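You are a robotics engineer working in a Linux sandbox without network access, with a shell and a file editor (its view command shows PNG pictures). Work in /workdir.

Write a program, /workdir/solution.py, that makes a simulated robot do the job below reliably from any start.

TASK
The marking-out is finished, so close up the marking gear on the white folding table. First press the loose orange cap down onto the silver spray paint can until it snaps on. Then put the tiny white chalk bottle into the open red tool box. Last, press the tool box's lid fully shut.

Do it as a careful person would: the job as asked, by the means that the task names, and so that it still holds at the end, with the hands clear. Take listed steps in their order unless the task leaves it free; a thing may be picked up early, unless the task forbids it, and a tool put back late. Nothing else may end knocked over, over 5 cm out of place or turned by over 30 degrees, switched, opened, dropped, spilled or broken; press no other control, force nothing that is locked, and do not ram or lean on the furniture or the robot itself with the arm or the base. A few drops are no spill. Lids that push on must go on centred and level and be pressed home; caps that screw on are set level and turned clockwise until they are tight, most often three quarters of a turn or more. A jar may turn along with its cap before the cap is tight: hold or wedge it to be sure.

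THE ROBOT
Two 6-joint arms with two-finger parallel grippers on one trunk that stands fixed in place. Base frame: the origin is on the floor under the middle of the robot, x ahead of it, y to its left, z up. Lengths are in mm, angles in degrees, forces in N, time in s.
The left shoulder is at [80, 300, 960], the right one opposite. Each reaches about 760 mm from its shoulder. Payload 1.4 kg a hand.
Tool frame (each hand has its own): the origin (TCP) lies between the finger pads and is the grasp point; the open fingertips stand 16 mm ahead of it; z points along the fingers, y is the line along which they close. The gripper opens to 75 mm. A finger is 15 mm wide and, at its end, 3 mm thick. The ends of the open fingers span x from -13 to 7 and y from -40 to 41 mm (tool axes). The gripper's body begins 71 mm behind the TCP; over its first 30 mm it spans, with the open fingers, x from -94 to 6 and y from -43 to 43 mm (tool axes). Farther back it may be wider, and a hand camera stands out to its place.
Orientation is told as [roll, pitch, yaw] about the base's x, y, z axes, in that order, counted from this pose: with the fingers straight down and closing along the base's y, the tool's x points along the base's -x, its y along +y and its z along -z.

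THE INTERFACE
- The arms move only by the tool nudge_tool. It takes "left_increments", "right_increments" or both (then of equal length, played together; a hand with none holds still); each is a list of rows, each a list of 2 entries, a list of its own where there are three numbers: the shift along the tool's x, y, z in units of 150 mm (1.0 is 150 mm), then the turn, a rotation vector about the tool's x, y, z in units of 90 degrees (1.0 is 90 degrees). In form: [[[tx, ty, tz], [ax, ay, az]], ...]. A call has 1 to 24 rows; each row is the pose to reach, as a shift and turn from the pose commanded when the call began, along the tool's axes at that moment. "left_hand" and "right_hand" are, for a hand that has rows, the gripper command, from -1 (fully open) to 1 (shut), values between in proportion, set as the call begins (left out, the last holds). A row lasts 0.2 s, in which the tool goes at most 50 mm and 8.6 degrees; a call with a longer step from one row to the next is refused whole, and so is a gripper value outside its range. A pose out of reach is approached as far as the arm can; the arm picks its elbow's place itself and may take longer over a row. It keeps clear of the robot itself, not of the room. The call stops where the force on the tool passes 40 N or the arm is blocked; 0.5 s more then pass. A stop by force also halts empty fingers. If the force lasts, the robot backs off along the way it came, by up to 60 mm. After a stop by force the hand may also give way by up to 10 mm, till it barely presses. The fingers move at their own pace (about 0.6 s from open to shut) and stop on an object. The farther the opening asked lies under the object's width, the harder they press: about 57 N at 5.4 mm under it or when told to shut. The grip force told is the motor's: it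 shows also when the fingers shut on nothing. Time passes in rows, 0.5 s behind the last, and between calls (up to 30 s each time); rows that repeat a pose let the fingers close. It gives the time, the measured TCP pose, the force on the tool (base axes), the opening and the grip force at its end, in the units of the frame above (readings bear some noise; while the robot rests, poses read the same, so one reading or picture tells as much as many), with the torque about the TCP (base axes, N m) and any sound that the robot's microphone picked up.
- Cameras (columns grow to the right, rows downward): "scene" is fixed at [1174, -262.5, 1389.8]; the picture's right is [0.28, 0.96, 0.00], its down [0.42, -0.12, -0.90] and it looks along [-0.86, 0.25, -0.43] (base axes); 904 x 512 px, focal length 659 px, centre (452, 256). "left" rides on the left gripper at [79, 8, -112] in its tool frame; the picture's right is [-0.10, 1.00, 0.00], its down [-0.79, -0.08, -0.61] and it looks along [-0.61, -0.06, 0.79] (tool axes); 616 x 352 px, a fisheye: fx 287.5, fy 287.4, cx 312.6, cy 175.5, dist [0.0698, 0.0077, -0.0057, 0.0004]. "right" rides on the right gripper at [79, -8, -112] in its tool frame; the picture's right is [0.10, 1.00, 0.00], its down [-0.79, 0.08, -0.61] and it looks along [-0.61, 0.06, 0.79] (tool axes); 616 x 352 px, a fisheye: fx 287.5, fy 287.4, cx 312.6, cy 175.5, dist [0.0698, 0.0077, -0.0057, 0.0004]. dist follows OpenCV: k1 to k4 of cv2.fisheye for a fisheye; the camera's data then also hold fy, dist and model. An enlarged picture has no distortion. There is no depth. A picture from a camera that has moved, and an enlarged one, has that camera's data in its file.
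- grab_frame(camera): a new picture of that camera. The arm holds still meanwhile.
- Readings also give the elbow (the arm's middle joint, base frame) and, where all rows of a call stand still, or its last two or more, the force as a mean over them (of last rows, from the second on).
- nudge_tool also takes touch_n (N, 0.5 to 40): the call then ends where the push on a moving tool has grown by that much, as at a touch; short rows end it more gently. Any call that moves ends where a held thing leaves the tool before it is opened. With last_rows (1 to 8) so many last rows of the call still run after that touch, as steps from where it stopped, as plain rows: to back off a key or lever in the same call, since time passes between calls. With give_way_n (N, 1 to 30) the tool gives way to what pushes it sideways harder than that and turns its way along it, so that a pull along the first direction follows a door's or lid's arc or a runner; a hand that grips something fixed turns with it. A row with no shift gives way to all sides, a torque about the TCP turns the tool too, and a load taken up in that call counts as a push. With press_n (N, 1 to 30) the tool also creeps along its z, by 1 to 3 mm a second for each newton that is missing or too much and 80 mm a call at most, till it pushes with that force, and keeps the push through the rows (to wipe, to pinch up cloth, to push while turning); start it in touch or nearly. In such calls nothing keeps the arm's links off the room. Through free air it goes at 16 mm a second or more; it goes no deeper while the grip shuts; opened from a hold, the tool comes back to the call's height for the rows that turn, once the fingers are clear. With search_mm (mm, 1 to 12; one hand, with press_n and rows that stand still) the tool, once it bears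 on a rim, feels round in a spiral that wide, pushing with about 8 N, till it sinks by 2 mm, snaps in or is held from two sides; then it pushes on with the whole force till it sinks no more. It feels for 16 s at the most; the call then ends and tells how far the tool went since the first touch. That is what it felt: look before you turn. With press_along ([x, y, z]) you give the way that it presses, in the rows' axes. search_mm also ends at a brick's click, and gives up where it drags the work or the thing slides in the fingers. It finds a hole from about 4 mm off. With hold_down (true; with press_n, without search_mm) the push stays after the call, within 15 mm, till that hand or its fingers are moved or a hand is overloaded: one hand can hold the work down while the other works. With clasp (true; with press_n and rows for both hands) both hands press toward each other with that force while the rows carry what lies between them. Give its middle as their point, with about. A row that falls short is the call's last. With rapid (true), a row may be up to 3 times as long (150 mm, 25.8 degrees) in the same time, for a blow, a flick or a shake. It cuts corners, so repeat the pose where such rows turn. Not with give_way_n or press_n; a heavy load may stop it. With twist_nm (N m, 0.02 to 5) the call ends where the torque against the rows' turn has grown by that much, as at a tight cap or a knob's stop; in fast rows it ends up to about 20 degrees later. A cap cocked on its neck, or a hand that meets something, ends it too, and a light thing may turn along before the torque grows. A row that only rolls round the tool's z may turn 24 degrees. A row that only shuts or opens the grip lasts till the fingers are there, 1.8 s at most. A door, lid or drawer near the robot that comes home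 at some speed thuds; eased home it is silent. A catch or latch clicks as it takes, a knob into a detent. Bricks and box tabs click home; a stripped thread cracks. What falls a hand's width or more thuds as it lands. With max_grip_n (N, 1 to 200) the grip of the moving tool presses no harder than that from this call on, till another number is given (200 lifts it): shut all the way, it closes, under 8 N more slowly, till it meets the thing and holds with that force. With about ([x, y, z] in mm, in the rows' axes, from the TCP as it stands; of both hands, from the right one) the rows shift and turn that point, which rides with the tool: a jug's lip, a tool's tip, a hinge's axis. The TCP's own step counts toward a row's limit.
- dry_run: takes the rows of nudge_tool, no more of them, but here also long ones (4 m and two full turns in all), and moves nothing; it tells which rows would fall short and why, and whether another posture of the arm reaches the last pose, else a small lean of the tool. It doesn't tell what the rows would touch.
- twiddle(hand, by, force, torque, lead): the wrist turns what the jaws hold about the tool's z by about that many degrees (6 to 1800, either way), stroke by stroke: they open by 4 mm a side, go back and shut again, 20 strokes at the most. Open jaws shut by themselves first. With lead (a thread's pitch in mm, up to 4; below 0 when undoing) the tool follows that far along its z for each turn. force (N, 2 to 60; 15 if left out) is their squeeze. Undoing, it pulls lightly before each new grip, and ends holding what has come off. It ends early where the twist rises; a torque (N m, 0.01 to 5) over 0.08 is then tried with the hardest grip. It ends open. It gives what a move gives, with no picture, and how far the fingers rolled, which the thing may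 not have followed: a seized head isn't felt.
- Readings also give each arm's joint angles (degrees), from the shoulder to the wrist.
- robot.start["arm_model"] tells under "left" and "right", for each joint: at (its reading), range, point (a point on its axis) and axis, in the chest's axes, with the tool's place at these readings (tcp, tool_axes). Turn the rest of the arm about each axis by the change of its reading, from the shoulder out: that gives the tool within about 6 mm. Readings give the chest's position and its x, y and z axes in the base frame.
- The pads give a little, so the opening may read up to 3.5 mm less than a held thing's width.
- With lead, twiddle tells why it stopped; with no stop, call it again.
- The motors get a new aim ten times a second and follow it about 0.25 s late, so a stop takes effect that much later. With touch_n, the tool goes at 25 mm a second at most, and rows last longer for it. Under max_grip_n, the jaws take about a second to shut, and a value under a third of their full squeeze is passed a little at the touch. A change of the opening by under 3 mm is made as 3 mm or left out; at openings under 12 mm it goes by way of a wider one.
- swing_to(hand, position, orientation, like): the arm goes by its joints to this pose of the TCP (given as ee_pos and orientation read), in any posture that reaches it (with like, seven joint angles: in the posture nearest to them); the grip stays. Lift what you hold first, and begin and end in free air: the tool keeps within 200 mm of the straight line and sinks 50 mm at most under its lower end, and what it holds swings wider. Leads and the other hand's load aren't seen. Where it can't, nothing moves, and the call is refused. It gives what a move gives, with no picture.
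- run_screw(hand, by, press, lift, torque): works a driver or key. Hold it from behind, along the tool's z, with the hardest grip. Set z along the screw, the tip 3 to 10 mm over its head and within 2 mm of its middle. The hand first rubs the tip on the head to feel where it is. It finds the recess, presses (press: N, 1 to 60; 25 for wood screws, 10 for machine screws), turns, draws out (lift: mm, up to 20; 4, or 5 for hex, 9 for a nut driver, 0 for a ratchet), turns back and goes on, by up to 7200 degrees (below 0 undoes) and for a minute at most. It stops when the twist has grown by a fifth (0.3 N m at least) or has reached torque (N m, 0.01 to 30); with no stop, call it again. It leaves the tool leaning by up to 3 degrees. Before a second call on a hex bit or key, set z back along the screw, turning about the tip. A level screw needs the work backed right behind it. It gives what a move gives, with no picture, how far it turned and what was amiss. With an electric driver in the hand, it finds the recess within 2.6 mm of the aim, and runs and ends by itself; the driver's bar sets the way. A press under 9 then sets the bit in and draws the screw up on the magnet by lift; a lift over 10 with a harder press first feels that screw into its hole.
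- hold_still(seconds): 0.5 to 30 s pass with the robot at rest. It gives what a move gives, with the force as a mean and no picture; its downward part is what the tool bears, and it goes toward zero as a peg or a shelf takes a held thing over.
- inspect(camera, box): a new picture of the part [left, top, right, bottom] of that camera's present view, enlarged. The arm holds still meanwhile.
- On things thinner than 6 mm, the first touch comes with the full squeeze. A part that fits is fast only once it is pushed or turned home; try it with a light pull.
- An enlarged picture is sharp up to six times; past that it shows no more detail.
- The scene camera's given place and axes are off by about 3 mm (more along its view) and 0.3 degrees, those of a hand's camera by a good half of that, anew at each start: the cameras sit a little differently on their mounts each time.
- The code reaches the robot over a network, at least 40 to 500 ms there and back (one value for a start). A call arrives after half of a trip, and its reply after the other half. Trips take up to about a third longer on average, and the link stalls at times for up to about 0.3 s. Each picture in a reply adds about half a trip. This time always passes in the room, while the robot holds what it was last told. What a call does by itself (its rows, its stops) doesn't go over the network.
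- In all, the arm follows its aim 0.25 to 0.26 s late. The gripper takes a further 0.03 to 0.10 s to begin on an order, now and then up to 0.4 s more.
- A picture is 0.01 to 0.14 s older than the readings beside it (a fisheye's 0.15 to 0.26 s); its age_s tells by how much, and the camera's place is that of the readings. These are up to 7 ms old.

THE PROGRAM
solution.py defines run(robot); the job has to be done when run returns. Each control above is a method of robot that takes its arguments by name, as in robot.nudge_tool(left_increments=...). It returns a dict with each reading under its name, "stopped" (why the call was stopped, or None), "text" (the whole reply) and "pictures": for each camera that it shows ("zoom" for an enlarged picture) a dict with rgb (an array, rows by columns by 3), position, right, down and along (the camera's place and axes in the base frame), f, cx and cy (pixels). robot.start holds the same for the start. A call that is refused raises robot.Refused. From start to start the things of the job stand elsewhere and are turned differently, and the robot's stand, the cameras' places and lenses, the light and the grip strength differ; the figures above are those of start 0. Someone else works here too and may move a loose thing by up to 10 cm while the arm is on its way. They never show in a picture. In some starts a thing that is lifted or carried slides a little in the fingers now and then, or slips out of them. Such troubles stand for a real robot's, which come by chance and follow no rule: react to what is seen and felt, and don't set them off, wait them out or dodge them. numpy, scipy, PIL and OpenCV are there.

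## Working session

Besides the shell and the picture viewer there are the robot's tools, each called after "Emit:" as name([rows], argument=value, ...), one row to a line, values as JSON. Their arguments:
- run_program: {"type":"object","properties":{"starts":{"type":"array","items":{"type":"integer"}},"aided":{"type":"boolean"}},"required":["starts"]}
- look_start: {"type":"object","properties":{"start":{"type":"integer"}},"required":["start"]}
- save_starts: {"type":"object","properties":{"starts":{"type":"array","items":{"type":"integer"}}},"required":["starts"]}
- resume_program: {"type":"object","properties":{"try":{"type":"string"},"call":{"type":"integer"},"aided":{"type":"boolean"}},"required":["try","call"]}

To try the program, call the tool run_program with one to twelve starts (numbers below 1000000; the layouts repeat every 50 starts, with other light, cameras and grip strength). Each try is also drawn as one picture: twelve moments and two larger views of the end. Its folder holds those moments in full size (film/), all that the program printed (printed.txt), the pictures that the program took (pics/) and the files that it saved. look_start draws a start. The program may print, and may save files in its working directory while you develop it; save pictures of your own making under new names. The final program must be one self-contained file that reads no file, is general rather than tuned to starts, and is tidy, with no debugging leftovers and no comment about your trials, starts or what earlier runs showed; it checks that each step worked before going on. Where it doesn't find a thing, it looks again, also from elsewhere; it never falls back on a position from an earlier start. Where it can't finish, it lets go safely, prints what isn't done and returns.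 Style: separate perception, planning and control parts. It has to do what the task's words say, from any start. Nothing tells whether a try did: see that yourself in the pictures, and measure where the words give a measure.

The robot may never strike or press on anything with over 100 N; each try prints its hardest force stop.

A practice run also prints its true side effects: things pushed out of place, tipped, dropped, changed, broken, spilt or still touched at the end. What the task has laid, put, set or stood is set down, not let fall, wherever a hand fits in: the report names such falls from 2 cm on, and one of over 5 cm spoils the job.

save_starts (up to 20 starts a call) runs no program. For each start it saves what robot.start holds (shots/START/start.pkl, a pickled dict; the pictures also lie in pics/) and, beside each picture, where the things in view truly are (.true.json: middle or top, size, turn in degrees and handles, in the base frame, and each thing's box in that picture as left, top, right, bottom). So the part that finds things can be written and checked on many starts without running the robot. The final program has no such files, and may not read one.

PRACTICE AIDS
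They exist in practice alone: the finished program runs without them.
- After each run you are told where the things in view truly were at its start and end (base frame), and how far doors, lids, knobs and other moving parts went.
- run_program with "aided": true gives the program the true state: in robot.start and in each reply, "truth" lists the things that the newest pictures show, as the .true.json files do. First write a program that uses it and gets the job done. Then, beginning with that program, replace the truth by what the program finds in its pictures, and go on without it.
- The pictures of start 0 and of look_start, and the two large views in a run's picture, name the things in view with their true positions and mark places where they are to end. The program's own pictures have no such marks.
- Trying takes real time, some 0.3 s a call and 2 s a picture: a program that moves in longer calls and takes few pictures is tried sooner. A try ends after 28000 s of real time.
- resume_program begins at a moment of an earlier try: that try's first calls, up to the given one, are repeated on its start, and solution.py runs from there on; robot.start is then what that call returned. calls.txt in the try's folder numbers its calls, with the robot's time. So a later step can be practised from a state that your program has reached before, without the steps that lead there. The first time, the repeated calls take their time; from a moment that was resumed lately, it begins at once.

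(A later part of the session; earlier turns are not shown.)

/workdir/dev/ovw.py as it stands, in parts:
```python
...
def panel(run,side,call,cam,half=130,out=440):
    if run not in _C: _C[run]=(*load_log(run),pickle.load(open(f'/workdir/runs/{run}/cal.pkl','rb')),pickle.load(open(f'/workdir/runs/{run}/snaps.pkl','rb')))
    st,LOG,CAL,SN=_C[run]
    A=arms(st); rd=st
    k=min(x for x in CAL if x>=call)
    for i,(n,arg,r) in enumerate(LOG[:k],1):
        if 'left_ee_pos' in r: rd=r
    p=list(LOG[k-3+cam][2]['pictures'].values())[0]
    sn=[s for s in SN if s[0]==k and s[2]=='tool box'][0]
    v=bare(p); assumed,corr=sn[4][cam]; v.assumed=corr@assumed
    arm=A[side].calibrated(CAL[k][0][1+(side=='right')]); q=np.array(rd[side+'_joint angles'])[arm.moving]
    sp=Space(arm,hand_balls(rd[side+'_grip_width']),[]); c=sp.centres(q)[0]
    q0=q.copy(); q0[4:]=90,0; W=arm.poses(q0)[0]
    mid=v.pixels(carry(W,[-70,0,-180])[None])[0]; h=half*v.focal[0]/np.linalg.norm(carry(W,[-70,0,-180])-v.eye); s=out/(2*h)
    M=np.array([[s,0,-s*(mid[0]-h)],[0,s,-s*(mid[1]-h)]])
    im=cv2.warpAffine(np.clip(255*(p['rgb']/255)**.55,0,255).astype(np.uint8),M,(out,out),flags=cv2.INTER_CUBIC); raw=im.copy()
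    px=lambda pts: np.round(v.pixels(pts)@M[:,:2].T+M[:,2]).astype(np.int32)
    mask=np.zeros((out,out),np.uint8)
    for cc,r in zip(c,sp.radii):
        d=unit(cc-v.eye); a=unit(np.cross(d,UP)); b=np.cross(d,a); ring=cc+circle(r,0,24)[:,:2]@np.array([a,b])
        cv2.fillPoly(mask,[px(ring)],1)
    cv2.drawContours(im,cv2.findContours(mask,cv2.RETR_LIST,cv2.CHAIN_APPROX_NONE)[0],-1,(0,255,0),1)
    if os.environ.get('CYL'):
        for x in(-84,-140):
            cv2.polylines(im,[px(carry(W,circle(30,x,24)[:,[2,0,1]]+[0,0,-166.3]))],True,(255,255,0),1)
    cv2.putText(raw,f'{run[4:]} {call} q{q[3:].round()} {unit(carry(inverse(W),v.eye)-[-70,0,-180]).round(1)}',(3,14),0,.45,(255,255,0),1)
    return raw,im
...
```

```bash
cd /workdir; cat src/40_planning.py | sed -n 1,340p
```

```text
# =============================================================================================
# Planning
# =============================================================================================

# The room asked of a way, the most first, and how fast it must widen to that from a tight start or goal.
TRAVEL_GAPS = ((22.0, 0.15), (12.0, 0.15), (6.0, 0.15), (6.0, 0.04), (6.0, 0.01))
NARROW_GAP = 18.0
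LIFT = 25.0
CAP_HOVER, CAPPING_ROOM = 54.0, 8.0
GOOD, HOPELESS = 20.0, -200.0  # merits of a plan: one that needs no bettering, and below which it cannot be done
MOST_FALLS = (30.0, 44.0)  # how far the bottle may sink when let go in the box: if it can be helped, and at all
CLUTTER_HEIGHT = 280.0
JAW_DEPTH = 55.0  # how far behind the tool's origin a thing may reach without meeting the palm
LINE_OF_SIGHT = unit(np.array([-79.0, 0, 112]))  # from a hand's camera to its fingertips, in the tool frame
JOINT_STIFFNESS = np.array([80.0, 80, 80, 10, 10, 10])  # N m per radian
TABLE = Solid.block((100, 1500), (-1500, 1500), (TABLE_Z - 300, TABLE_Z))
TRUNK_FRONT = 168.0
TRUNK = [Solid.block((-60, TRUNK_FRONT), (-460, 460), (772, 867)), Solid.block((-75, -20), (-28, 28), (849, 1700)),
         *(Solid(np.vstack([circle(52, 849, 12), circle(52, 1005, 12)]) + [80, y, 0]) for y in (-300, 300))]

# How to take a thing: where along its axis, how far short of that axis, the opening and the force;
# and how far back and up the hand goes when it has let go.
Grip = collections.namedtuple("Grip", "height shallow opening force back up")
# How to work the lid: the pose to grip it in, the legs to lead it along, with a look at the box between them,
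# and then, with the fingers opened to release, the poses that lower it and leave.
LidPlan = collections.namedtuple("LidPlan", "opening force start legs release loose")


class Arm:
    """Kinematics of one arm, for many postures at once."""

    def __init__(self, model, chest):
        self.moving = [i for i, axis in enumerate(model["axis"]) if np.any(axis)]
        self.home = np.array(model["at"])[self.moving]
        self.points = carry(chest, np.array(model["point"])[self.moving])
        self.axes = unit(np.array(model["axis"])[self.moving] @ chest[:3, :3].T)
        self.tool = chest @ frame(model["tcp"], Rotation.from_matrix(np.array(model["tool_axes"]).T).as_matrix())
        self.limits = np.array(model["range"])[self.moving] + [7, -7]
        self.limits[2, 0] = 24  # the elbow stays short of its stretched-out singularity
        self.limits[4] += [10, -10]

    def calibrated(self, errors):
        """The arm as it truly is, given the errors in its six joints' readings and in its place."""
        arm = copy.copy(self)
        arm.home = self.home - errors[:6]
        arm.points, arm.tool = self.points + errors[6:], shifted(self.tool, errors[6:])
        return arm

    def modes(self, posture):
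        """How the tool shifts (mm) and turns (degrees) with each of those errors."""
        rates = self.rates(self.motions(posture), self.poses(posture)[:, :3, 3])[0] * np.repeat([np.pi / 180, 1], 3)
        return np.c_[rates.T, np.eye(6, 3)]

    def motions(self, postures):
        """How each link has moved from the home posture: an array of postures by links by 4 x 4."""
        postures = np.atleast_2d(postures)
        motion, motions = np.eye(4), []
        for joint, (point, axis) in enumerate(zip(self.points, self.axes)):
            step = np.tile(np.eye(4), (len(postures), 1, 1))
            step[:, :3, :3] = rotation(np.outer(postures[:, joint] - self.home[joint], axis))
            step[:, :3, 3] = point - step[:, :3, :3] @ point
            motion = motion @ step
            motions.append(motion)
        return np.stack(motions, axis=1)

    def poses(self, postures):
        return self.motions(postures)[:, -1] @ self.tool

    def rates(self, motions, places):
        """For each posture and joint, the shift of a place on the hand and its turn, per radian."""
        axes = np.einsum("njab,jb->nja", motions[..., :3, :3], self.axes)
        points = np.einsum("njab,jb->nja", motions[..., :3, :3], self.points) + motions[..., :3, 3]
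        return np.concatenate([np.cross(axes, places[:, None] - points), axes], axis=2)

    def give(self, postures, places, force):
        """The degrees by which the soft joints yield while the hand pushes with a force at a place."""
        levers = self.rates(self.motions(postures), np.atleast_2d(places))[..., :3] / 1000
        return np.degrees(levers @ force / JOINT_STIFFNESS)

    def solve(self, poses, seed=None):
        """Postures for tool poses, and by how much each falls short of its pose: 0 if it reaches it."""
        poses = np.reshape(poses, (-1, 4, 4))
        postures = np.zeros((len(poses), 6)) + ([0, 10, 100, 40, 90, 0] if seed is None else seed)
        if seed is None:
            turn = bearing((poses[:, :3, 3] - self.points[0]).T) - bearing(self.points[3] - self.points[0])
            postures[:, 0] = self.home[0] + turn * self.axes[0, 2]
        for _ in range(25):
            motions = self.motions(postures)
            now = motions[:, -1] @ self.tool
            miss = np.c_[poses[:, :3, 3] - now[:, :3, 3],
                         3 * rotation_vector(poses[:, :3, :3] @ now[:, :3, :3].transpose(0, 2, 1))]
            if np.abs(miss).max() < 0.05:
                break
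            rates = self.rates(motions, now[:, :3, 3]) * np.repeat([np.pi / 180, 3], 3)
            step = np.linalg.solve(rates @ rates.transpose(0, 2, 1) + 0.02 * np.eye(6), rates @ miss[..., None])[..., 0]
            step *= np.minimum(1, 25 / (np.abs(step).max(axis=1, keepdims=True) + 1e-9))
            postures = np.clip(postures + step, *self.limits.T)
        return postures, np.maximum(np.abs(miss).max(axis=1) - 0.5, 0)

    def slack(self, postures):
        """Degrees left before the nearest joint limit; those of a stretched elbow give little way and count less."""
        low, high = self.limits.T
        return np.minimum((postures - low) * [1, 1, 0.4, 1, 1, 1], high - postures).min(axis=-1)

    def limbs(self):
        """Balls (x, y, z, radius) that fill the links before the hand, at the home posture, by link."""
        shoulder, elbow, wrist = self.points[1:4]
        knee = elbow + 58 * unit(np.cross(wrist - elbow, self.axes[2])) + 14 * unit(wrist - elbow)
        return {1: np.c_[np.linspace(shoulder, elbow, 7)[4:], np.full(3, 44.0)],
                2: np.c_[np.linspace(knee, wrist, 10), [46, 40, 37, 35, 35, 35, 35, 36, 40, 44]]}


def hand_balls(opening):
    """Balls (x, y, z, radius) that fill the hand, in the tool frame."""
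    balls = []
    for side in (-1, 1):
        for z, rear, radius in ((13, -6, 2.5), (6, -11, 3), (-2, -18, 4), (-11, -27, 5.5), (-22, -36, 7),
                                (-35, -48, 9), (-49, -62, 11), (-61, -84, 12)):
            balls += [(x, side * (opening / 2 + radius), z, radius)
                      for x in np.linspace(rear, 7 - radius, 2 + int(-rear / (radius + 5)))]
    balls += [(x, y, -80, 20) for x in (-76, -44, -12) for y in (-27, 0, 27)]
    balls += [(-44, 0, z, 32) for z in (-115, -140, -165, -190, -212)]
    balls += [(-84, 0, -104, 15), (-95, 0, -168, 36), (-116, 0, -168, 36), (-110, 0, -185, 25)]
    balls += [(x, 0, -113, 9) for x in (-5, 10, 25, 40, 55)] + [(82, y, -115, 18) for y in (-8, 8)]
    return np.array(balls, float)


def clutter(box):
    """Places beside and behind the box that the cameras have not checked: the arms keep out of them."""
    x, y = box.state[:2]
    height = (TABLE_Z, TABLE_Z + CLUTTER_HEIGHT)
    return [Solid.block((x - 280, 1500), (-1500, y - BOX_HALF_WIDTH - 95), height),
            Solid.block((x - 50, 1500), (y + BOX_HALF_WIDTH + 170, 1500), height),
            Solid.block((x + BOX_HALF_DEPTH + 30, 1500), (-1500, 1500), (TABLE_Z, TABLE_Z + BOX_HEIGHT))]


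def unsurveyed(box):
    """Where the can may stand as long as it has not been found."""
    return Solid.block((165, box.state[0] - BOX_HALF_DEPTH - 10), (-400, 450), (TABLE_Z, TABLE_Z + CAN_HEIGHT))


def arm_balls(hand, posture):
    """The larger balls of an arm at a posture, in the base frame."""
    space = Space(hand.arm, hand_balls(hand.opening), [])
    return np.c_[space.centres(posture)[0], space.radii][space.radii >= 9]


class Space:
    """The room that one arm, with its load, has among placed solids and the other arm's balls."""

    def __init__(self, arm, hand, solids, balls=None):
        self.arm, self.others = arm, balls
        self.parts = {**arm.limbs(), 5: np.c_[carry(arm.tool, hand[:, :3]), hand[:, 3]]}
        self.radii = np.concatenate([part[:, 3] for part in self.parts.values()])
        self.planes = [(solid.planes @ inverse(pose)).astype(np.float32) for pose, solid in solids]
        self.random = np.random.default_rng(0)

    def centres(self, postures):
        motions = self.arm.motions(postures)
        return np.concatenate([part[:, :3] @ motions[:, link, :3, :3].transpose(0, 2, 1) + motions[:, link, None, :3, 3]
                               for link, part in self.parts.items()], axis=1)

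    def gaps(self, postures):
        """For each posture the least distance to anything."""
        centres = self.centres(postures)
        return np.concatenate([self.ball_gaps(centres[first:first + 40]).min(axis=1)
                               for first in range(0, len(centres), 40)])

    def ball_gaps(self, centres):
        flat = np.ascontiguousarray(centres.reshape(-1, 3).T, np.float32)
        nearest = np.full(flat.shape[1], 200.0, np.float32)
        for planes in self.planes:
            nearest = np.minimum(nearest, (planes[:, :3] @ flat + planes[:, 3:]).max(axis=0))
        if self.others is not None:
            places = self.others[:, :3].astype(np.float32)
            squares = (places ** 2).sum(axis=1)[:, None] - 2 * places @ flat + (flat ** 2).sum(axis=0)
            nearest = np.minimum(nearest, (np.sqrt(np.abs(squares)) - self.others[:, 3:] - 15).min(axis=0))
        return nearest.reshape(len(centres), -1) - self.radii

    def line(self, one, other, spacing=8.0):
        """Postures from one to the other, so close together that no ball moves farther than the spacing."""
        centres = self.centres(np.linspace(one, other, 4))
        length = np.linalg.norm(np.diff(centres, axis=0), axis=2).max(axis=1).sum()
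        return np.linspace(one, other, 2 + int(length / spacing))

    def route(self, start, goal, gap, widening, rounds=1200):
        """Corner postures of a free way, or None. Near a tight start or goal less room is asked for."""
        ends = self.centres([start, goal])
        end_gaps = self.gaps([start, goal])[:, None] - 1.5

        def free_part(one, other):
            postures = self.line(one, other)
            for first in range(0, len(postures), 12):
                centres = self.centres(postures[first:first + 12])
                asked = (end_gaps + widening * np.linalg.norm(centres[:, None] - ends, axis=3)).min(axis=1)
                blocked = (self.ball_gaps(centres) < np.minimum(asked, gap)).any(axis=1)
                if blocked.any():
                    return postures[:first + blocked.argmax()]
            return postures

        def joins(one, other):
            part = free_part(one, other)
            return len(part) > 0 and np.allclose(part[-1], other)

        def grow(tree, target):
            way = min(tree, key=lambda w: np.linalg.norm((w[-1] - target) * [2, 2, 1.5, 1, 0.7, 0.5]))
            part = free_part(way[-1], target)
            if len(part) < 3:
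                return None
            tree.append(way + [part[-1]])
            return tree[-1]

        if joins(start, goal):
            return [start, goal]
        trees = [[start]], [[goal]]
        for attempt in range(rounds):
            near, far = trees[attempt % 2], trees[1 - attempt % 2]
            out = grow(near, self.somewhere_near(near[self.random.integers(len(near))][-1]))
            back = out and grow(far, out[-1])
            if back and np.allclose(back[-1], out[-1]):
                way = out + back[-2::-1]
                return self.straightened(way[::-1] if attempt % 2 else way, joins)
        return None

    def somewhere_near(self, posture):
        """A posture picked at random: the joints turned, or the tool moved, mostly upward."""
        size = self.random.choice([0.1, 0.3, 1.0])
        if self.random.random() < 0.5:
            return np.clip(posture + size * self.random.normal(0, [10, 15, 20, 30, 20, 20]), *self.arm.limits.T)
        pose = self.arm.poses(posture)[0]
        pose = frame(pose[:3, 3] + size * self.random.normal([-10, 0, 70], 70),
                     rotation(size * self.random.normal(0, 15, 3)) @ pose[:3, :3])
        return self.arm.solve(pose, posture)[0][0]

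    @staticmethod
    def straightened(way, joins):
        """Drop the corners that are not needed and pull the others in."""
        for share in (1, 0.5, 1, 0.3):
            i = 1
            while i < len(way) - 1:
                inner = way[i] + share * ((way[i - 1] + way[i + 1]) / 2 - way[i])
                if joins(way[i - 1], inner) and joins(inner, way[i + 1]):
                    way[i:i + 1] = [] if share == 1 else [inner]
                    i -= share == 1
                i += 1
        return way


def backed(pose, distance):
    return pose @ frame([0, 0, -distance])


def raised(pose, height):
    return shifted(pose, height * UP)


def retreated(pose, grip):
    return raised(backed(pose, grip.back), grip.up)


def bettered(rate, options, play, rounds=24):
    """The best merit and option: of those given, and, until one is good, of ever closer variants of the best."""
    random = np.random.default_rng(0)
    for share in 0.9 ** np.arange(rounds):
        merits = rate(options)
        best = options[np.argsort(-merits)[:24]]
        if merits.max() > GOOD:
            break
        variants = np.repeat(best, 10, axis=0) + random.normal(0, share * play, (10 * len(best), len(play)))
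        options = np.vstack([best, variants])
    return merits.max(), best[0]


class Goals:
    """Poses at which a thing may be set down, lowered from the hover height and spun by so many degrees at most.

    Each of them has its cost in merit. The arm needs the least gap there.
    """

    floor, play = TABLE_Z, np.array([0, 6.0])

    def __init__(self, poses, hover=LIFT, spin=180, costs=0.0, least_gap=3.0):
        self.poses = np.reshape(poses, (-1, 4, 4))
        self.costs = np.broadcast_to(costs, len(self.poses))
        self.hover, self.spin, self.least_gap = hover, spin, least_gap

    def options(self):
        """Rows that each stand for a way to set the thing down: a pose's number, and a spin about its axis."""
        spins = [spin for spin in range(-180, 180, 15) if abs(spin) <= self.spin]
        options = list(itertools.product(range(len(self.poses)), spins))
        return np.pad(np.array(options, float).reshape(-1, 2), ((0, 0), (0, len(self.play) - 2)))

    def chosen(self, options):
        """The thing's pose for each of the options, and what that costs in merit."""
        numbers = options[:, 0].astype(int)
        poses = self.poses[numbers]
        poses[:, :3, :3] = poses[:, :3, :3] @ rotation(np.outer(np.clip(options[:, 1], -self.spin, self.spin), UP))
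        return poses, self.costs[numbers]


class BoxFloor(Goals):
    """Anywhere on the box's floor. Where room is short, the thing may be let go leaning, or a little above it.

    Even if it topples, its middle then sinks by the most fall only. It goes in as it was found: upright or lying.
    """

    floor, play = TABLE_Z + BOX_FLOOR, np.array([0, 8.0, 18, 18, 6, 6, 7])

    def __init__(self, scene, thing, most_fall):
        box, found = scene.box, copy.copy(thing).put(scene.held_from) if thing is scene.held else thing
        middles = carry(box.pose, lattice((-50, 50, 3), (-130, 130, 5), (BOX_FLOOR, BOX_FLOOR, 1)))
        poses = [one.pose for one in thing.lying()[::2]] if found.on_its_side else [type(thing)(0, 0).pose]
        super().__init__([shifted(pose, middle - TABLE_Z * UP - pose[:3, 2] * [1, 1, 0] * thing.height / 2)
                          for middle in middles for pose in poses])
        self.box, self.thing, self.most_fall = box, thing, most_fall

    def chosen(self, options):
        poses, _ = super().chosen(options)
        shifts, leans = (np.c_[options[:, first:first + 2], np.zeros(len(poses))] for first in (2, 4))
        middles = poses[:, :3, 3] + poses[:, :3, 2] * self.thing.height / 2 + shifts
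        poses[:, :3, :3] = rotation(leans) @ poses[:, :3, :3]
        extents = self.thing.extents(poses[:, :3, 2] @ self.box.pose[:3, :3])
        heights = np.clip(self.most_fall + self.thing.radius - extents[:, 2], 0, np.abs(options[:, 6]))
        middles[:, 2] = self.floor + extents[:, 2] + heights
        poses[:, :3, 3] = middles - poses[:, :3, 2] * self.thing.height / 2
        reaches = np.abs(carry(inverse(self.box.pose), middles)) + extents
        excess = (reaches[:, :2] - [BOX_HALF_DEPTH - 14, BOX_HALF_WIDTH - 14]).max(axis=1)
        return poses, (0.2 * np.linalg.norm(leans, axis=1) + 0.15 * heights + 0.3 * np.maximum(heights - 12, 0)
                       + (excess > 0) * (excess - 2 * HOPELESS))


class Planner:
    """Chooses poses and ways for one hand. Plans assume that the other arm is parked; ways take it as it is."""

    def __init__(self, scene, hand, other):
        self.scene, self.hand, self.other = scene, hand, other
        self.side = np.sign(hand.arm.points[0, 1])
        # The robot keeps the arm off its trunk by the readings, however they err.
        self.by_readings = Space(hand.stated_arm, hand_balls(0), [(np.eye(4), solid) for solid in TRUNK])
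```

```bash
cd /workdir; cat src/40_planning.py | sed -n 340,670p
```

```text
    def parking(self, side=None):
        side = side or self.side
        return aimed([260, side * 325, 1065], -side * 15, 32)

    def space(self, things=None, opening=None, present=False, wary=True):
        """The room among the things. The present room has the other arm as it is and the hand's load."""
        scene, other = self.scene, self.other
        fixed = [TABLE, *TRUNK]
        if wary:
            fixed += clutter(scene.box) + ([unsurveyed(scene.box)] if scene.can in scene.lost else [])
        solids = [(np.eye(4), solid) for solid in fixed]
        solids += [part for thing in (self.others() if things is None else things) for part in thing.obstacles()]
        posture = other.posture if present else other.arm.solve(self.parking(-self.side))[0]
        balls = hand_balls(self.hand.opening if opening is None else opening)
        if present and self.hand.grasp is not None:
            balls = np.vstack([balls, scene.held.skin(self.hand.grasp)])
        return Space(self.hand.arm, balls, solids, arm_balls(other, posture))

    def others(self, *things):
        """The obstacles besides the given things. What has been lost still counts where it was."""
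        scene = self.scene
        known = {scene.box, *scene.standing(), *scene.lost & scene.fallen}
        return [thing for thing in scene.things if thing in known and thing not in things]

    def rated(self, spaces, tracks, least_gap=3.0):
        """The merit of each track of poses, each pose in its own space; the more hopeless the more is amiss.

        Room and slack in the joints count for it, and nearness to a pose that has given trouble against it.
        """
        tracks = np.asarray(tracks)
        gaps, slacks, merits = np.full((3, len(tracks)), 40.0)
        alive, postures = np.arange(len(tracks)), None
        for index, space in enumerate(spaces):
            if len(alive):
                postures, misses = space.arm.solve(tracks[alive, index], postures)
                gaps[alive] = np.min([gaps[alive], space.gaps(postures), self.by_readings.gaps(postures)], axis=0)
                slacks[alive] = np.minimum(slacks[alive], space.arm.slack(postures))
                amiss = misses + np.maximum(least_gap - gaps[alive], 0)
                merits[alive] = HOPELESS - amiss - 5 * (len(spaces) - index)
                alive, postures = alive[amiss == 0], postures[amiss == 0]
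        merits[alive] = 25 * -np.expm1(-gaps[alive] / 10) + 14 * -np.expm1(-slacks[alive] / 6)
        for pose in self.hand.shunned:
            unlike = (((tracks - pose)[..., :3, :] / [0.5, 0.5, 0.5, 60]) ** 2).sum(axis=(2, 3))
            merits -= 12 * np.exp(-unlike.min(axis=1))
        return merits

    def way(self, goal):
        """Tool poses along a free way to the goal, as a roomy leg and the narrow one that may follow; or None."""
        space, start = self.space(present=True), self.hand.posture
        postures, misses = space.arm.solve(goal)
        for gap, widening in () if misses[0] else TRAVEL_GAPS:
            corners = space.route(start, postures[0], gap, widening)
            if corners:
                postures = np.vstack([space.line(a, b, 20)[1:] for a, b in zip(corners, corners[1:])])
                roomy = np.flatnonzero(space.gaps(postures) > NARROW_GAP)
                return np.split(space.arm.poses(postures), [roomy[-1] + 1 if len(roomy) else len(postures)])
        return None

    def rise(self):
        """A pose above all that stands on the table, reached in a straight line: upward, or else drawing back too.

        None if the box is in the way.
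        """
        start = self.hand.pose
        space = self.space(present=True, wary=False)
        height = max(TABLE_Z + CAN_HEIGHT + 65 - start[2, 3], 0)
        across = np.cross(start[:3, 3] - self.hand.arm.points[0], UP)
        options = list(itertools.product((0, 50, 100), range(0, 50, 10)))
        ends = [frame(start[:3, 3] - back * start[:3, 2] * [1, 1, 0] + height * UP,
                      rotation(lean * unit(across)) @ start[:3, :3]) for back, lean in options]
        tracks = [[between(start, end, share) for share in np.linspace(0.2, 1, 5)] for end in ends]
        least_gap = min(space.gaps(self.hand.posture)[0] - 2, 15)
        merits = self.rated([space] * 5, tracks, least_gap) - [back + 0.2 * lean for back, lean in options]
        return ends[merits.argmax()] if merits.max() > HOPELESS else None

    def lift(self):
        """The pose in which the hand has a gripped thing off the table: straight up, or drawn back from an overhang."""
        start, backs = self.hand.pose, np.arange(0, 40, 12)
        ends = np.array([raised(backed(start, back), LIFT - back / 4 + back * start[2, 2]) for back in backs])
        return ends[self.rated([self.space(present=True)], ends[:, None]).argmax()]

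    def lookout(self, points, weights):
        """The pose from which the hand's camera sees most of the weighted points, and how well it sees each."""
        places = lattice((200, 480, 5), (self.side * 140, self.side * 320, 3), (1010, 1110, 3))
        poses = np.array([aimed(place, -self.side * turn, lean)
                          for place in places for turn in (0, 25, 50) for lean in (5, 20, 35)])
        space = self.space(present=True)
        postures, misses = space.arm.solve(poses)
        poses = poses[(misses == 0) & (space.gaps(postures) > 35)]
        screens = [part for thing in self.scene.standing() for part in thing.obstacles()]
        camera, tool = self.hand.first_view, self.hand.first_pose
        sights = []
        for pose in poses:
            eye = carry(pose @ inverse(tool), camera.assumed[:3, 3])
            clear = sample(camera.clear, camera.pixels(carry(tool @ inverse(pose), points))[None], cv2.BORDER_CONSTANT)
            nearness = np.minimum(1, 380 / np.linalg.norm(points - eye, axis=1))
            sights.append(clear[0] * nearness * ~behind(eye, points, screens, 0))
        if not sights:
            return None, 0 * weights
        best = np.argmax(np.array(sights) @ weights)
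        return poses[best], sights[best]

    def softness(self, poses):
        """What poses lose where a joint would yield too far under a push downward."""
        postures = self.hand.arm.solve(poses)[0]
        return np.maximum(np.abs(self.hand.arm.give(postures, poses[:, :3, 3], -15 * UP)).max(axis=1) - 12, 0)

    def awkwardness(self, poses):
        """What poses lose for an unsuitable lean, for pointing across the arm, and for a steep view of the work."""
        outward = unit((poses[:, :3, 3] - self.hand.arm.points[0]) * [1, 1, 0])
        lean = np.degrees(np.arccos(np.clip(-poses[:, 2, 2], -1, 1)))
        sight = np.degrees(np.arccos(np.clip(-poses[:, 2, :3] @ LINE_OF_SIGHT, -1, 1)))
        return (0.12 * np.abs(lean - 25) + 4 * np.abs((poses[:, :3, 1] * outward).sum(axis=1))
                + 0.25 * np.maximum(50 - sight, 0))

    def picks(self, thing, grip):
        """Merits and poses of grasps round a thing's axis: the best for each span of leans, best first."""
        first = bearing(thing.axis) if thing.on_its_side else 0.0
        grasps = {lean: backed(aimed(grip.height * UP, 0, lean), grip.shallow) for lean in range(-180, 180, 5)}
        leans = np.array([lean for lean in grasps if thing.skin(inverse(grasps[lean]))[:, 2].min() > -JAW_DEPTH])
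        spins = np.array([thing.pose @ frame(axes=rotation((first + spin) * UP)) for spin in range(0, 360, 5)])
        poses = (spins[:, None] @ [grasps[lean] for lean in leans]).reshape(-1, 4, 4)
        leans, poses = np.tile(leans // 10, len(spins))[handy(poses)], poses[handy(poses)]
        tracks = np.stack([poses, backed(poses, 35), backed(poses, 70)], axis=1)
        merits = self.rated([self.space(self.others(thing), grip.opening)] * 3, tracks) - self.awkwardness(poses)
        order = np.argsort(-merits)
        return [(merits[i], poses[i]) for i in order[np.sort(np.unique(leans[order], return_index=True)[1])]]

    def place(self, thing, grip, grasp, goals):
        """The merit, tool pose and goal of the best way to lower a thing, held with a grasp, and let go of it."""
        spaces = [self.space(self.others(thing), grip.opening)] * 4
        least_gap = goals.least_gap - 3 * (thing is self.scene.held)  # a plan leaves a margin for the grasp's error

        def rate(options):
            resting, costs = goals.chosen(options)
            poses = resting @ inverse(grasp)
            tracks = [poses, raised(poses, goals.hover / 2), raised(poses, goals.hover), retreated(poses, grip)]
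            merits = self.rated(spaces, np.stack(tracks, axis=1), least_gap) - self.awkwardness(poses) - costs
            return merits - self.softness(poses) if goals.hover == CAP_HOVER else merits

        options = goals.options()
        options = options[handy(goals.chosen(options)[0] @ inverse(grasp))]
        if not len(options):
            return HOPELESS, None, None
        merit, option = bettered(rate, options, goals.play)
        goal = goals.chosen(option[None])[0][0]
        return merit, goal @ inverse(grasp), goal

    def transfer(self, thing, grip, goals):
        """The merit, grip and grasp pose of the best way to take a thing to one of the goals."""
        best = HOPELESS, grip, None
        for merit, pose in self.picks(thing, grip):
            if merit > best[0]:
                merits = merit, self.place(thing, grip, inverse(pose) @ thing.pose, goals)[0]
                merit = min(merits) - 0.3 * max(GOOD - max(merits), 0)
                best = (merit, grip, pose) if merit > best[0] else best
        return best

    def box_at(self, angle):
        return ToolBox(*self.scene.box.state[:3], angle)

    def lid_spaces(self, angles, opening):
        """Spaces for a hand that works the lid: without the lid, and at the last angle without the box."""
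        box = self.box_at(0)
        box.hulls = [(link, solid) for link, solid in box.hulls if link == 0]
        others = self.others(self.scene.box)
        with_body, without = self.space([*others, box], opening), self.space(others, opening)
        return [with_body if angle > 20 else without for angle in angles]

    def pinch_lid(self):
        """Pinch a side wall of the lid, draw it past its balance, and lower it as it leans on the inner finger.

        At first the hand turns ahead of the lid, so that the pinch helps and the box is not dragged along.
        """
        heading = self.scene.box.state[2]
        held, leaning = (LID_OPEN, 93, 81, 69, 58), (50, 38, 26, 15, 6)
        lids = {angle: self.box_at(angle).links()[1] for angle in held + leaning}
        options = list(itertools.product((-1, 1), (-6, 0, 6), (60, 68, 76, 84), (90, 98), (-20, 0, 20), (55, 65, 75)))
        tracks = []
        for side, turn, first, middle, last_turn, last in options:
            wall = side * (BOX_HALF_WIDTH - 3)
            track = [aimed(carry(lids[angle], [50 - LID_LENGTH, wall, 0]), heading + turn,
                           np.interp(angle, (58, 81, LID_OPEN), (90, middle, first))) for angle in held]
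            for angle in leaning:
                share = np.interp(angle, (leaning[-1], leaning[0]), (1, 0))
                from_tip = np.interp(angle, (6, 40, 58), (13, 31, 38))
                lip = carry(lids[angle], [-LID_LENGTH, wall, 0])
                track.append(aimed(lip, heading + turn + share * (last_turn - turn), 87 + share * (last - 87))
                             @ frame([8 + 0.84 * from_tip, 0, from_tip - 16]))
            tracks.append([backed(track[0], 60), *track, shifted(track[-1], rotation([0, 0, heading]) @ [-38, 0, 0])])
        merits = self.rated(self.lid_spaces([LID_OPEN, *held, *leaning, 0], 40), tracks, 6.0)
        merits -= [abs(turn) + 0.4 * max(30 + first - middle, 0) + 0.1 * abs(last_turn) + 0.2 * (75 - last)
                   for _, turn, first, middle, last_turn, last in options]
        _, start, *track = tracks[merits.argmax()]
        return merits.max(), LidPlan(40, 2.5, start, [track[:2], track[2:len(held)]], 25, track[len(held):])

    def take_handle(self):
        """Take the lid by its handle and lead it down. Up to the top of its arc the hand pulls a little upward."""
        heading = self.scene.box.state[2] + 180
        angles = (LID_OPEN, 92, 79, 66, 53, 40, 27, 15, 4)
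        pulls = np.interp(angles, (40, 66, 92, LID_OPEN), (0, 5, 5, 0))
        lids = [raised(self.box_at(angle).links()[1], pull) for angle, pull in zip(angles, pulls)]
        options = list(itertools.product((-40, 0, 40), (-90, 90), (-20, 0, 20), (70, 80, 90, 100), (15, 25, 35, 45)))
        tracks = []
        for along, roll, slant, first, last in options:
            leans = np.interp(angles, (0, 50, LID_OPEN), (last, max(50, last + 10), first))
            track = [backed(aimed(carry(lid, HANDLE + [0, along, 0]), heading, lean, roll)
                            @ frame(axes=rotation([0, slant, 0])), 8) for lid, lean in zip(lids, leans)]
            tracks.append([backed(track[0], 50), *track, backed(track[-1], 40)])
        merits = self.rated(self.lid_spaces([LID_OPEN, *angles, 0], 45), tracks, 6.0)
        merits -= [0.15 * abs(slant) + 0.2 * (LID_OPEN - first + last) for _, _, slant, first, last in options]
        _, start, *track, end = tracks[merits.argmax()]
        return merits.max(), LidPlan(45, 8.0, start, [track], 45, [end])

    def press(self, points, under):
        """The merit and pose for bearing with shut fingertips on one of the points, the first ones preferred."""
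        outward = bearing(np.mean(points, axis=0) - self.hand.arm.points[0])
        options = list(itertools.product(range(len(points)), (-40, 0, 40), (15, 25, 35, 45, 55)))
        poses = np.array([aimed(points[i], outward + turn, lean) @ frame(-FINGERTIP) for i, turn, lean in options])
        spaces = [self.space(self.others(*under), 0), self.space(opening=0)]
        merits = self.rated(spaces, np.stack([poses, raised(poses, 35)], axis=1), 8.0)
        merits -= self.awkwardness(poses) + self.softness(poses) + [0.5 * i for i, _, _ in options]
        return merits.max(), poses[merits.argmax()]


def handy(poses):
    """Which tool poses close their fingers about level, and do not come from below."""
    slants = np.abs(poses[:, 2, 1])
    return (poses[:, 2, 2] < 0.1) & (slants < slants.min(initial=1) + 0.15)


def grips_for(thing):
    """The ways to take a thing, the surest first."""
    if isinstance(thing, Bottle):
        return ([Grip(36, 9, 55, 15, 44, 0)] if thing.on_its_side else
                [Grip(42, 0, 55, 15, 44, 0), Grip(67, 3, 44, 15, 0, LIFT), Grip(67, 10, 36, 15, 0, LIFT)])
    return [Grip(38 if isinstance(thing, Cap) else 145, 0, FULL_OPENING, 40, 60, 0)]


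def seat(can):
    """The pose of the cap when it is home on the can."""
    return raised(can.pose, CAN_SHOULDER)


def sits_true(cap, can):
    """Whether the cap lies on the can so level and centred that it need only be pressed."""
    return np.linalg.norm(cap.foot - seat(can)[:3, 3]) < 10 and np.linalg.norm(cap.axis - UP) < 0.12


def free_room(thing, others):
    """The room that an upright thing has from the others and from the robot's trunk."""
    return min(thing.room(thing.pose, others), thing.foot[0] - TRUNK_FRONT - thing.radius)


def capping_room(scene, can):
    """The room that the cap has on its way down onto the can."""
    return min(scene.cap.room(raised(seat(can), height), [scene.box]) for height in (0, CAP_HOVER))


def can_spots(scene):
    """The roomiest places for capping the can, among those nearest to where it stood."""
    others = [thing for thing in scene.standing() if thing is not scene.can]
    for distance in (38, 75, 110):
        cans = [Can(*(scene.home(scene.can) + shift)[:2]) for shift in circle(distance, 0, 16)]
        cans = [can for can in cans if free_room(can, others) > 10 and capping_room(scene, can) > CAPPING_ROOM + 4]
        if cans:
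            break
    return Goals([can.pose for can in sorted(cans, key=lambda can: -capping_room(scene, can))[:3]], spin=10)


def home_spots(scene, thing):
    """Places at and close round where a thing stood."""
    places = np.vstack([[0, 0, 0], circle(20, 0, 6)]) + scene.home(thing)
    return Goals([type(thing)(*place[:2]).pose for place in places], spin=10)


def former_spot(scene):
    """Where the held thing was taken from, however narrow it is there; if need be leaning, so that it rocks back."""
    thing, leans = scene.held, np.vstack([[0, 0, 0], circle(4, 0, 8), circle(8, 0, 8), circle(12, 0, 8)])
    middle = carry(scene.held_from, UP * thing.height / 2)
    poses = np.array([turned_about(middle, lean) @ scene.held_from for lean in leans])
    heights = thing.extents(poses[:, :3, 2])[:, 2]
    poses[:, 2, 3] += heights - heights[0]
    return Goals(poses, spin=10, costs=3 * np.linalg.norm(leans, axis=1), least_gap=-12.0)


def table_spots(scene, thing):
    """The roomiest places for the cap or the bottle near where it stood: upright, or else on its side."""
    kind, others = type(thing), [other for other in scene.standing() if other is not thing]
    places = np.vstack([[0, 0, 0], circle(50, 0, 8), circle(110, 0, 12)]) + scene.home(thing) * [1, 1, 0]
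    places = sorted(places, key=lambda place: -min(free_room(kind(*place[:2]), others), 75))
    poses = np.array([shifted(one.pose, place - one.axis * [1, 1, 0] * thing.height / 2)
                      for place in places[:2] for one in [kind(0, 0), *kind.lying()]])
    return Goals(poses, costs=50 * (1 - poses[:, 2, 2]))


def search_points(scene):
    """Places where a small thing may be, each weighted by how much it matters to see it."""
    low, high = scene.zone()
    points = lattice((low[0], high[0], 11), (low[1], high[1], 14), (TABLE_Z + 35, TABLE_Z + 35, 1))
    x, y = scene.box.state[:2]
    weights = np.where(points[:, 0] < x - BOX_HALF_DEPTH, 1.0, 0.25) * np.exp(-((points[:, 1] - y - 60) / 310) ** 2)
    for thing in scene.lost & scene.fallen:
        weights += 3 * np.exp(-(((points - thing.foot)[:, :2] / 170) ** 2).sum(axis=1))
    return points, weights


def lid_spots(box):
    """Places on the shut lid to press on, far from the hinge first."""
    lid = ToolBox(*box.state[:3], 0).links()[1]
    return carry(lid, [(x, y, LID_DEPTH) for x in (-180, -140) for y in (-60, 60, -130, 130) if x < -150 or abs(y) > 99]
                 + [(-100, y, LID_DEPTH) for y in (-140, 140)])


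def holding(pose, grasp, goal):
    """The tool pose nearest to the given one that has a thing, held with this grasp, on the goal's foot and axis."""
    axis, wanted = (pose @ grasp)[:3, 2], goal[:3, 2]
    swing = np.cross(axis, wanted)
    axes = rotation(unit(swing) * np.degrees(np.arctan2(np.linalg.norm(swing), axis @ wanted))) @ pose[:3, :3]
    return frame(goal[:3, 3] - axes @ grasp[:3, 3], axes)
```

```bash
cd /workdir; python - <<'E'
import re
s=open('dev/ovw.py').read()
s=s.replace("    k=min(x for x in CAL if x>=call)\n","    k=min(x for x in CAL if x>=call and any(s[0]==x and s[2]=='tool box' and len(s[4])==3 for s in SN))\n")
open('dev/ovw.py','w').write(s)
E
CYL=1 python dev/ovw.py 055_start43:right:114:1 055_start92:left:179:0 055_start49:left:75:0 052_start402:left:180:0 053_start517:right:80:0 053_start525:right:72:0 053_start539:left:153:0 055_start93:left:85:0 2>&1 | tail -5; cat dev/ovhand.py | head -40
```

```text
                                                  ~~~~~^^^^^^^^^^^^^^^^^^^^^^^^^^^^^
  File "/workdir/dev/ovw.py", line 14, in panel
    arm=A[side].calibrated(CAL[k][0][1+(side=='right')]); q=np.array(rd[side+'_joint angles'])[arm.moving]
                           ~~~~~~~~~^^^^^^^^^^^^^^^^^^^
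IndexError: list index out of range
import sys; sys.path.insert(0,'/workdir')
from devlib import *
def panel(run,side,call,cam,half=150,out=600):
    st,LOG=load_log(run); CAL=pickle.load(open(f'/workdir/runs/{run}/cal.pkl','rb')); SN=pickle.load(open(f'/workdir/runs/{run}/snaps.pkl','rb'))
    A=arms(st); rd=st
    k=min(x for x in CAL if x>=call)
    for i,(n,arg,r) in enumerate(LOG[:k],1):
        if 'left_ee_pos' in r: rd=r
    p=list(LOG[k-3+cam][2]['pictures'].values())[0]
    sn=[s for s in SN if s[0]==k and s[2]=='tool box'][0]
    v=bare(p); assumed,corr=sn[4][cam]; v.assumed=corr@assumed
    arm=A[side].calibrated(CAL[k][0][1+(side=='right')]); q=np.array(rd[side+'_joint angles'])[arm.moving]
    box=ToolBox(*sn[3]); sp=Space(arm,hand_balls(rd[side+'_grip_width']),box.obstacles()); c=sp.centres(q)[0]; g=sp.ball_gaps(c[None])[0]; P=arm.poses(q)[0]
    mid=v.pixels(carry(P,[-60,0,-110])[None])[0]; h=half*v.focal[0]/np.linalg.norm(P[:3,3]-v.eye); s=out/(2*h)
    M=np.array([[s,0,-s*(mid[0]-h)],[0,s,-s*(mid[1]-h)]])
    im=cv2.warpAffine(np.clip(255*(p['rgb']/255)**.55,0,255).astype(np.uint8),M,(out,out),flags=cv2.INTER_CUBIC); raw=im.copy()
    mask=np.zeros((out,out),np.uint8)
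    for cc,r in zip(c,sp.radii):
        d=unit(cc-v.eye); a=unit(np.cross(d,UP)); b=np.cross(d,a); ring=cc+circle(r,0,24)[:,:2]@np.array([a,b])
        cv2.fillPoly(mask,[np.round(v.pixels(ring)@M[:,:2].T+M[:,2]).astype(np.int32)],1)
    cv2.drawContours(im,cv2.findContours(mask,cv2.RETR_LIST,cv2.CHAIN_APPROX_NONE)[0],-1,(0,255,0),1)
    for pose,sol in box.obstacles()[6:]:
        for e in sol.ends:
            u=np.round(v.pixels(carry(pose,np.linspace(*e,12)))@M[:,:2].T+M[:,2]).astype(np.int32); cv2.polylines(im,[u],False,(255,255,0),1)
    print(run,call,[(j,round(float(g[j]),1)) for j in range(len(g)) if g[j]<35 and sp.radii[j]>22], carry(inverse(P),v.eye))
    return raw,im
if __name__=='__main__':
    ims=[]
    for spec in sys.argv[1:]:
        run,side,call,cam=spec.split(':'); ims.append(panel(run,side,int(call),int(cam),200))
    sheet([a for a,b in ims]+[b for a,b in ims],len(ims),'/tmp/x.png')
```

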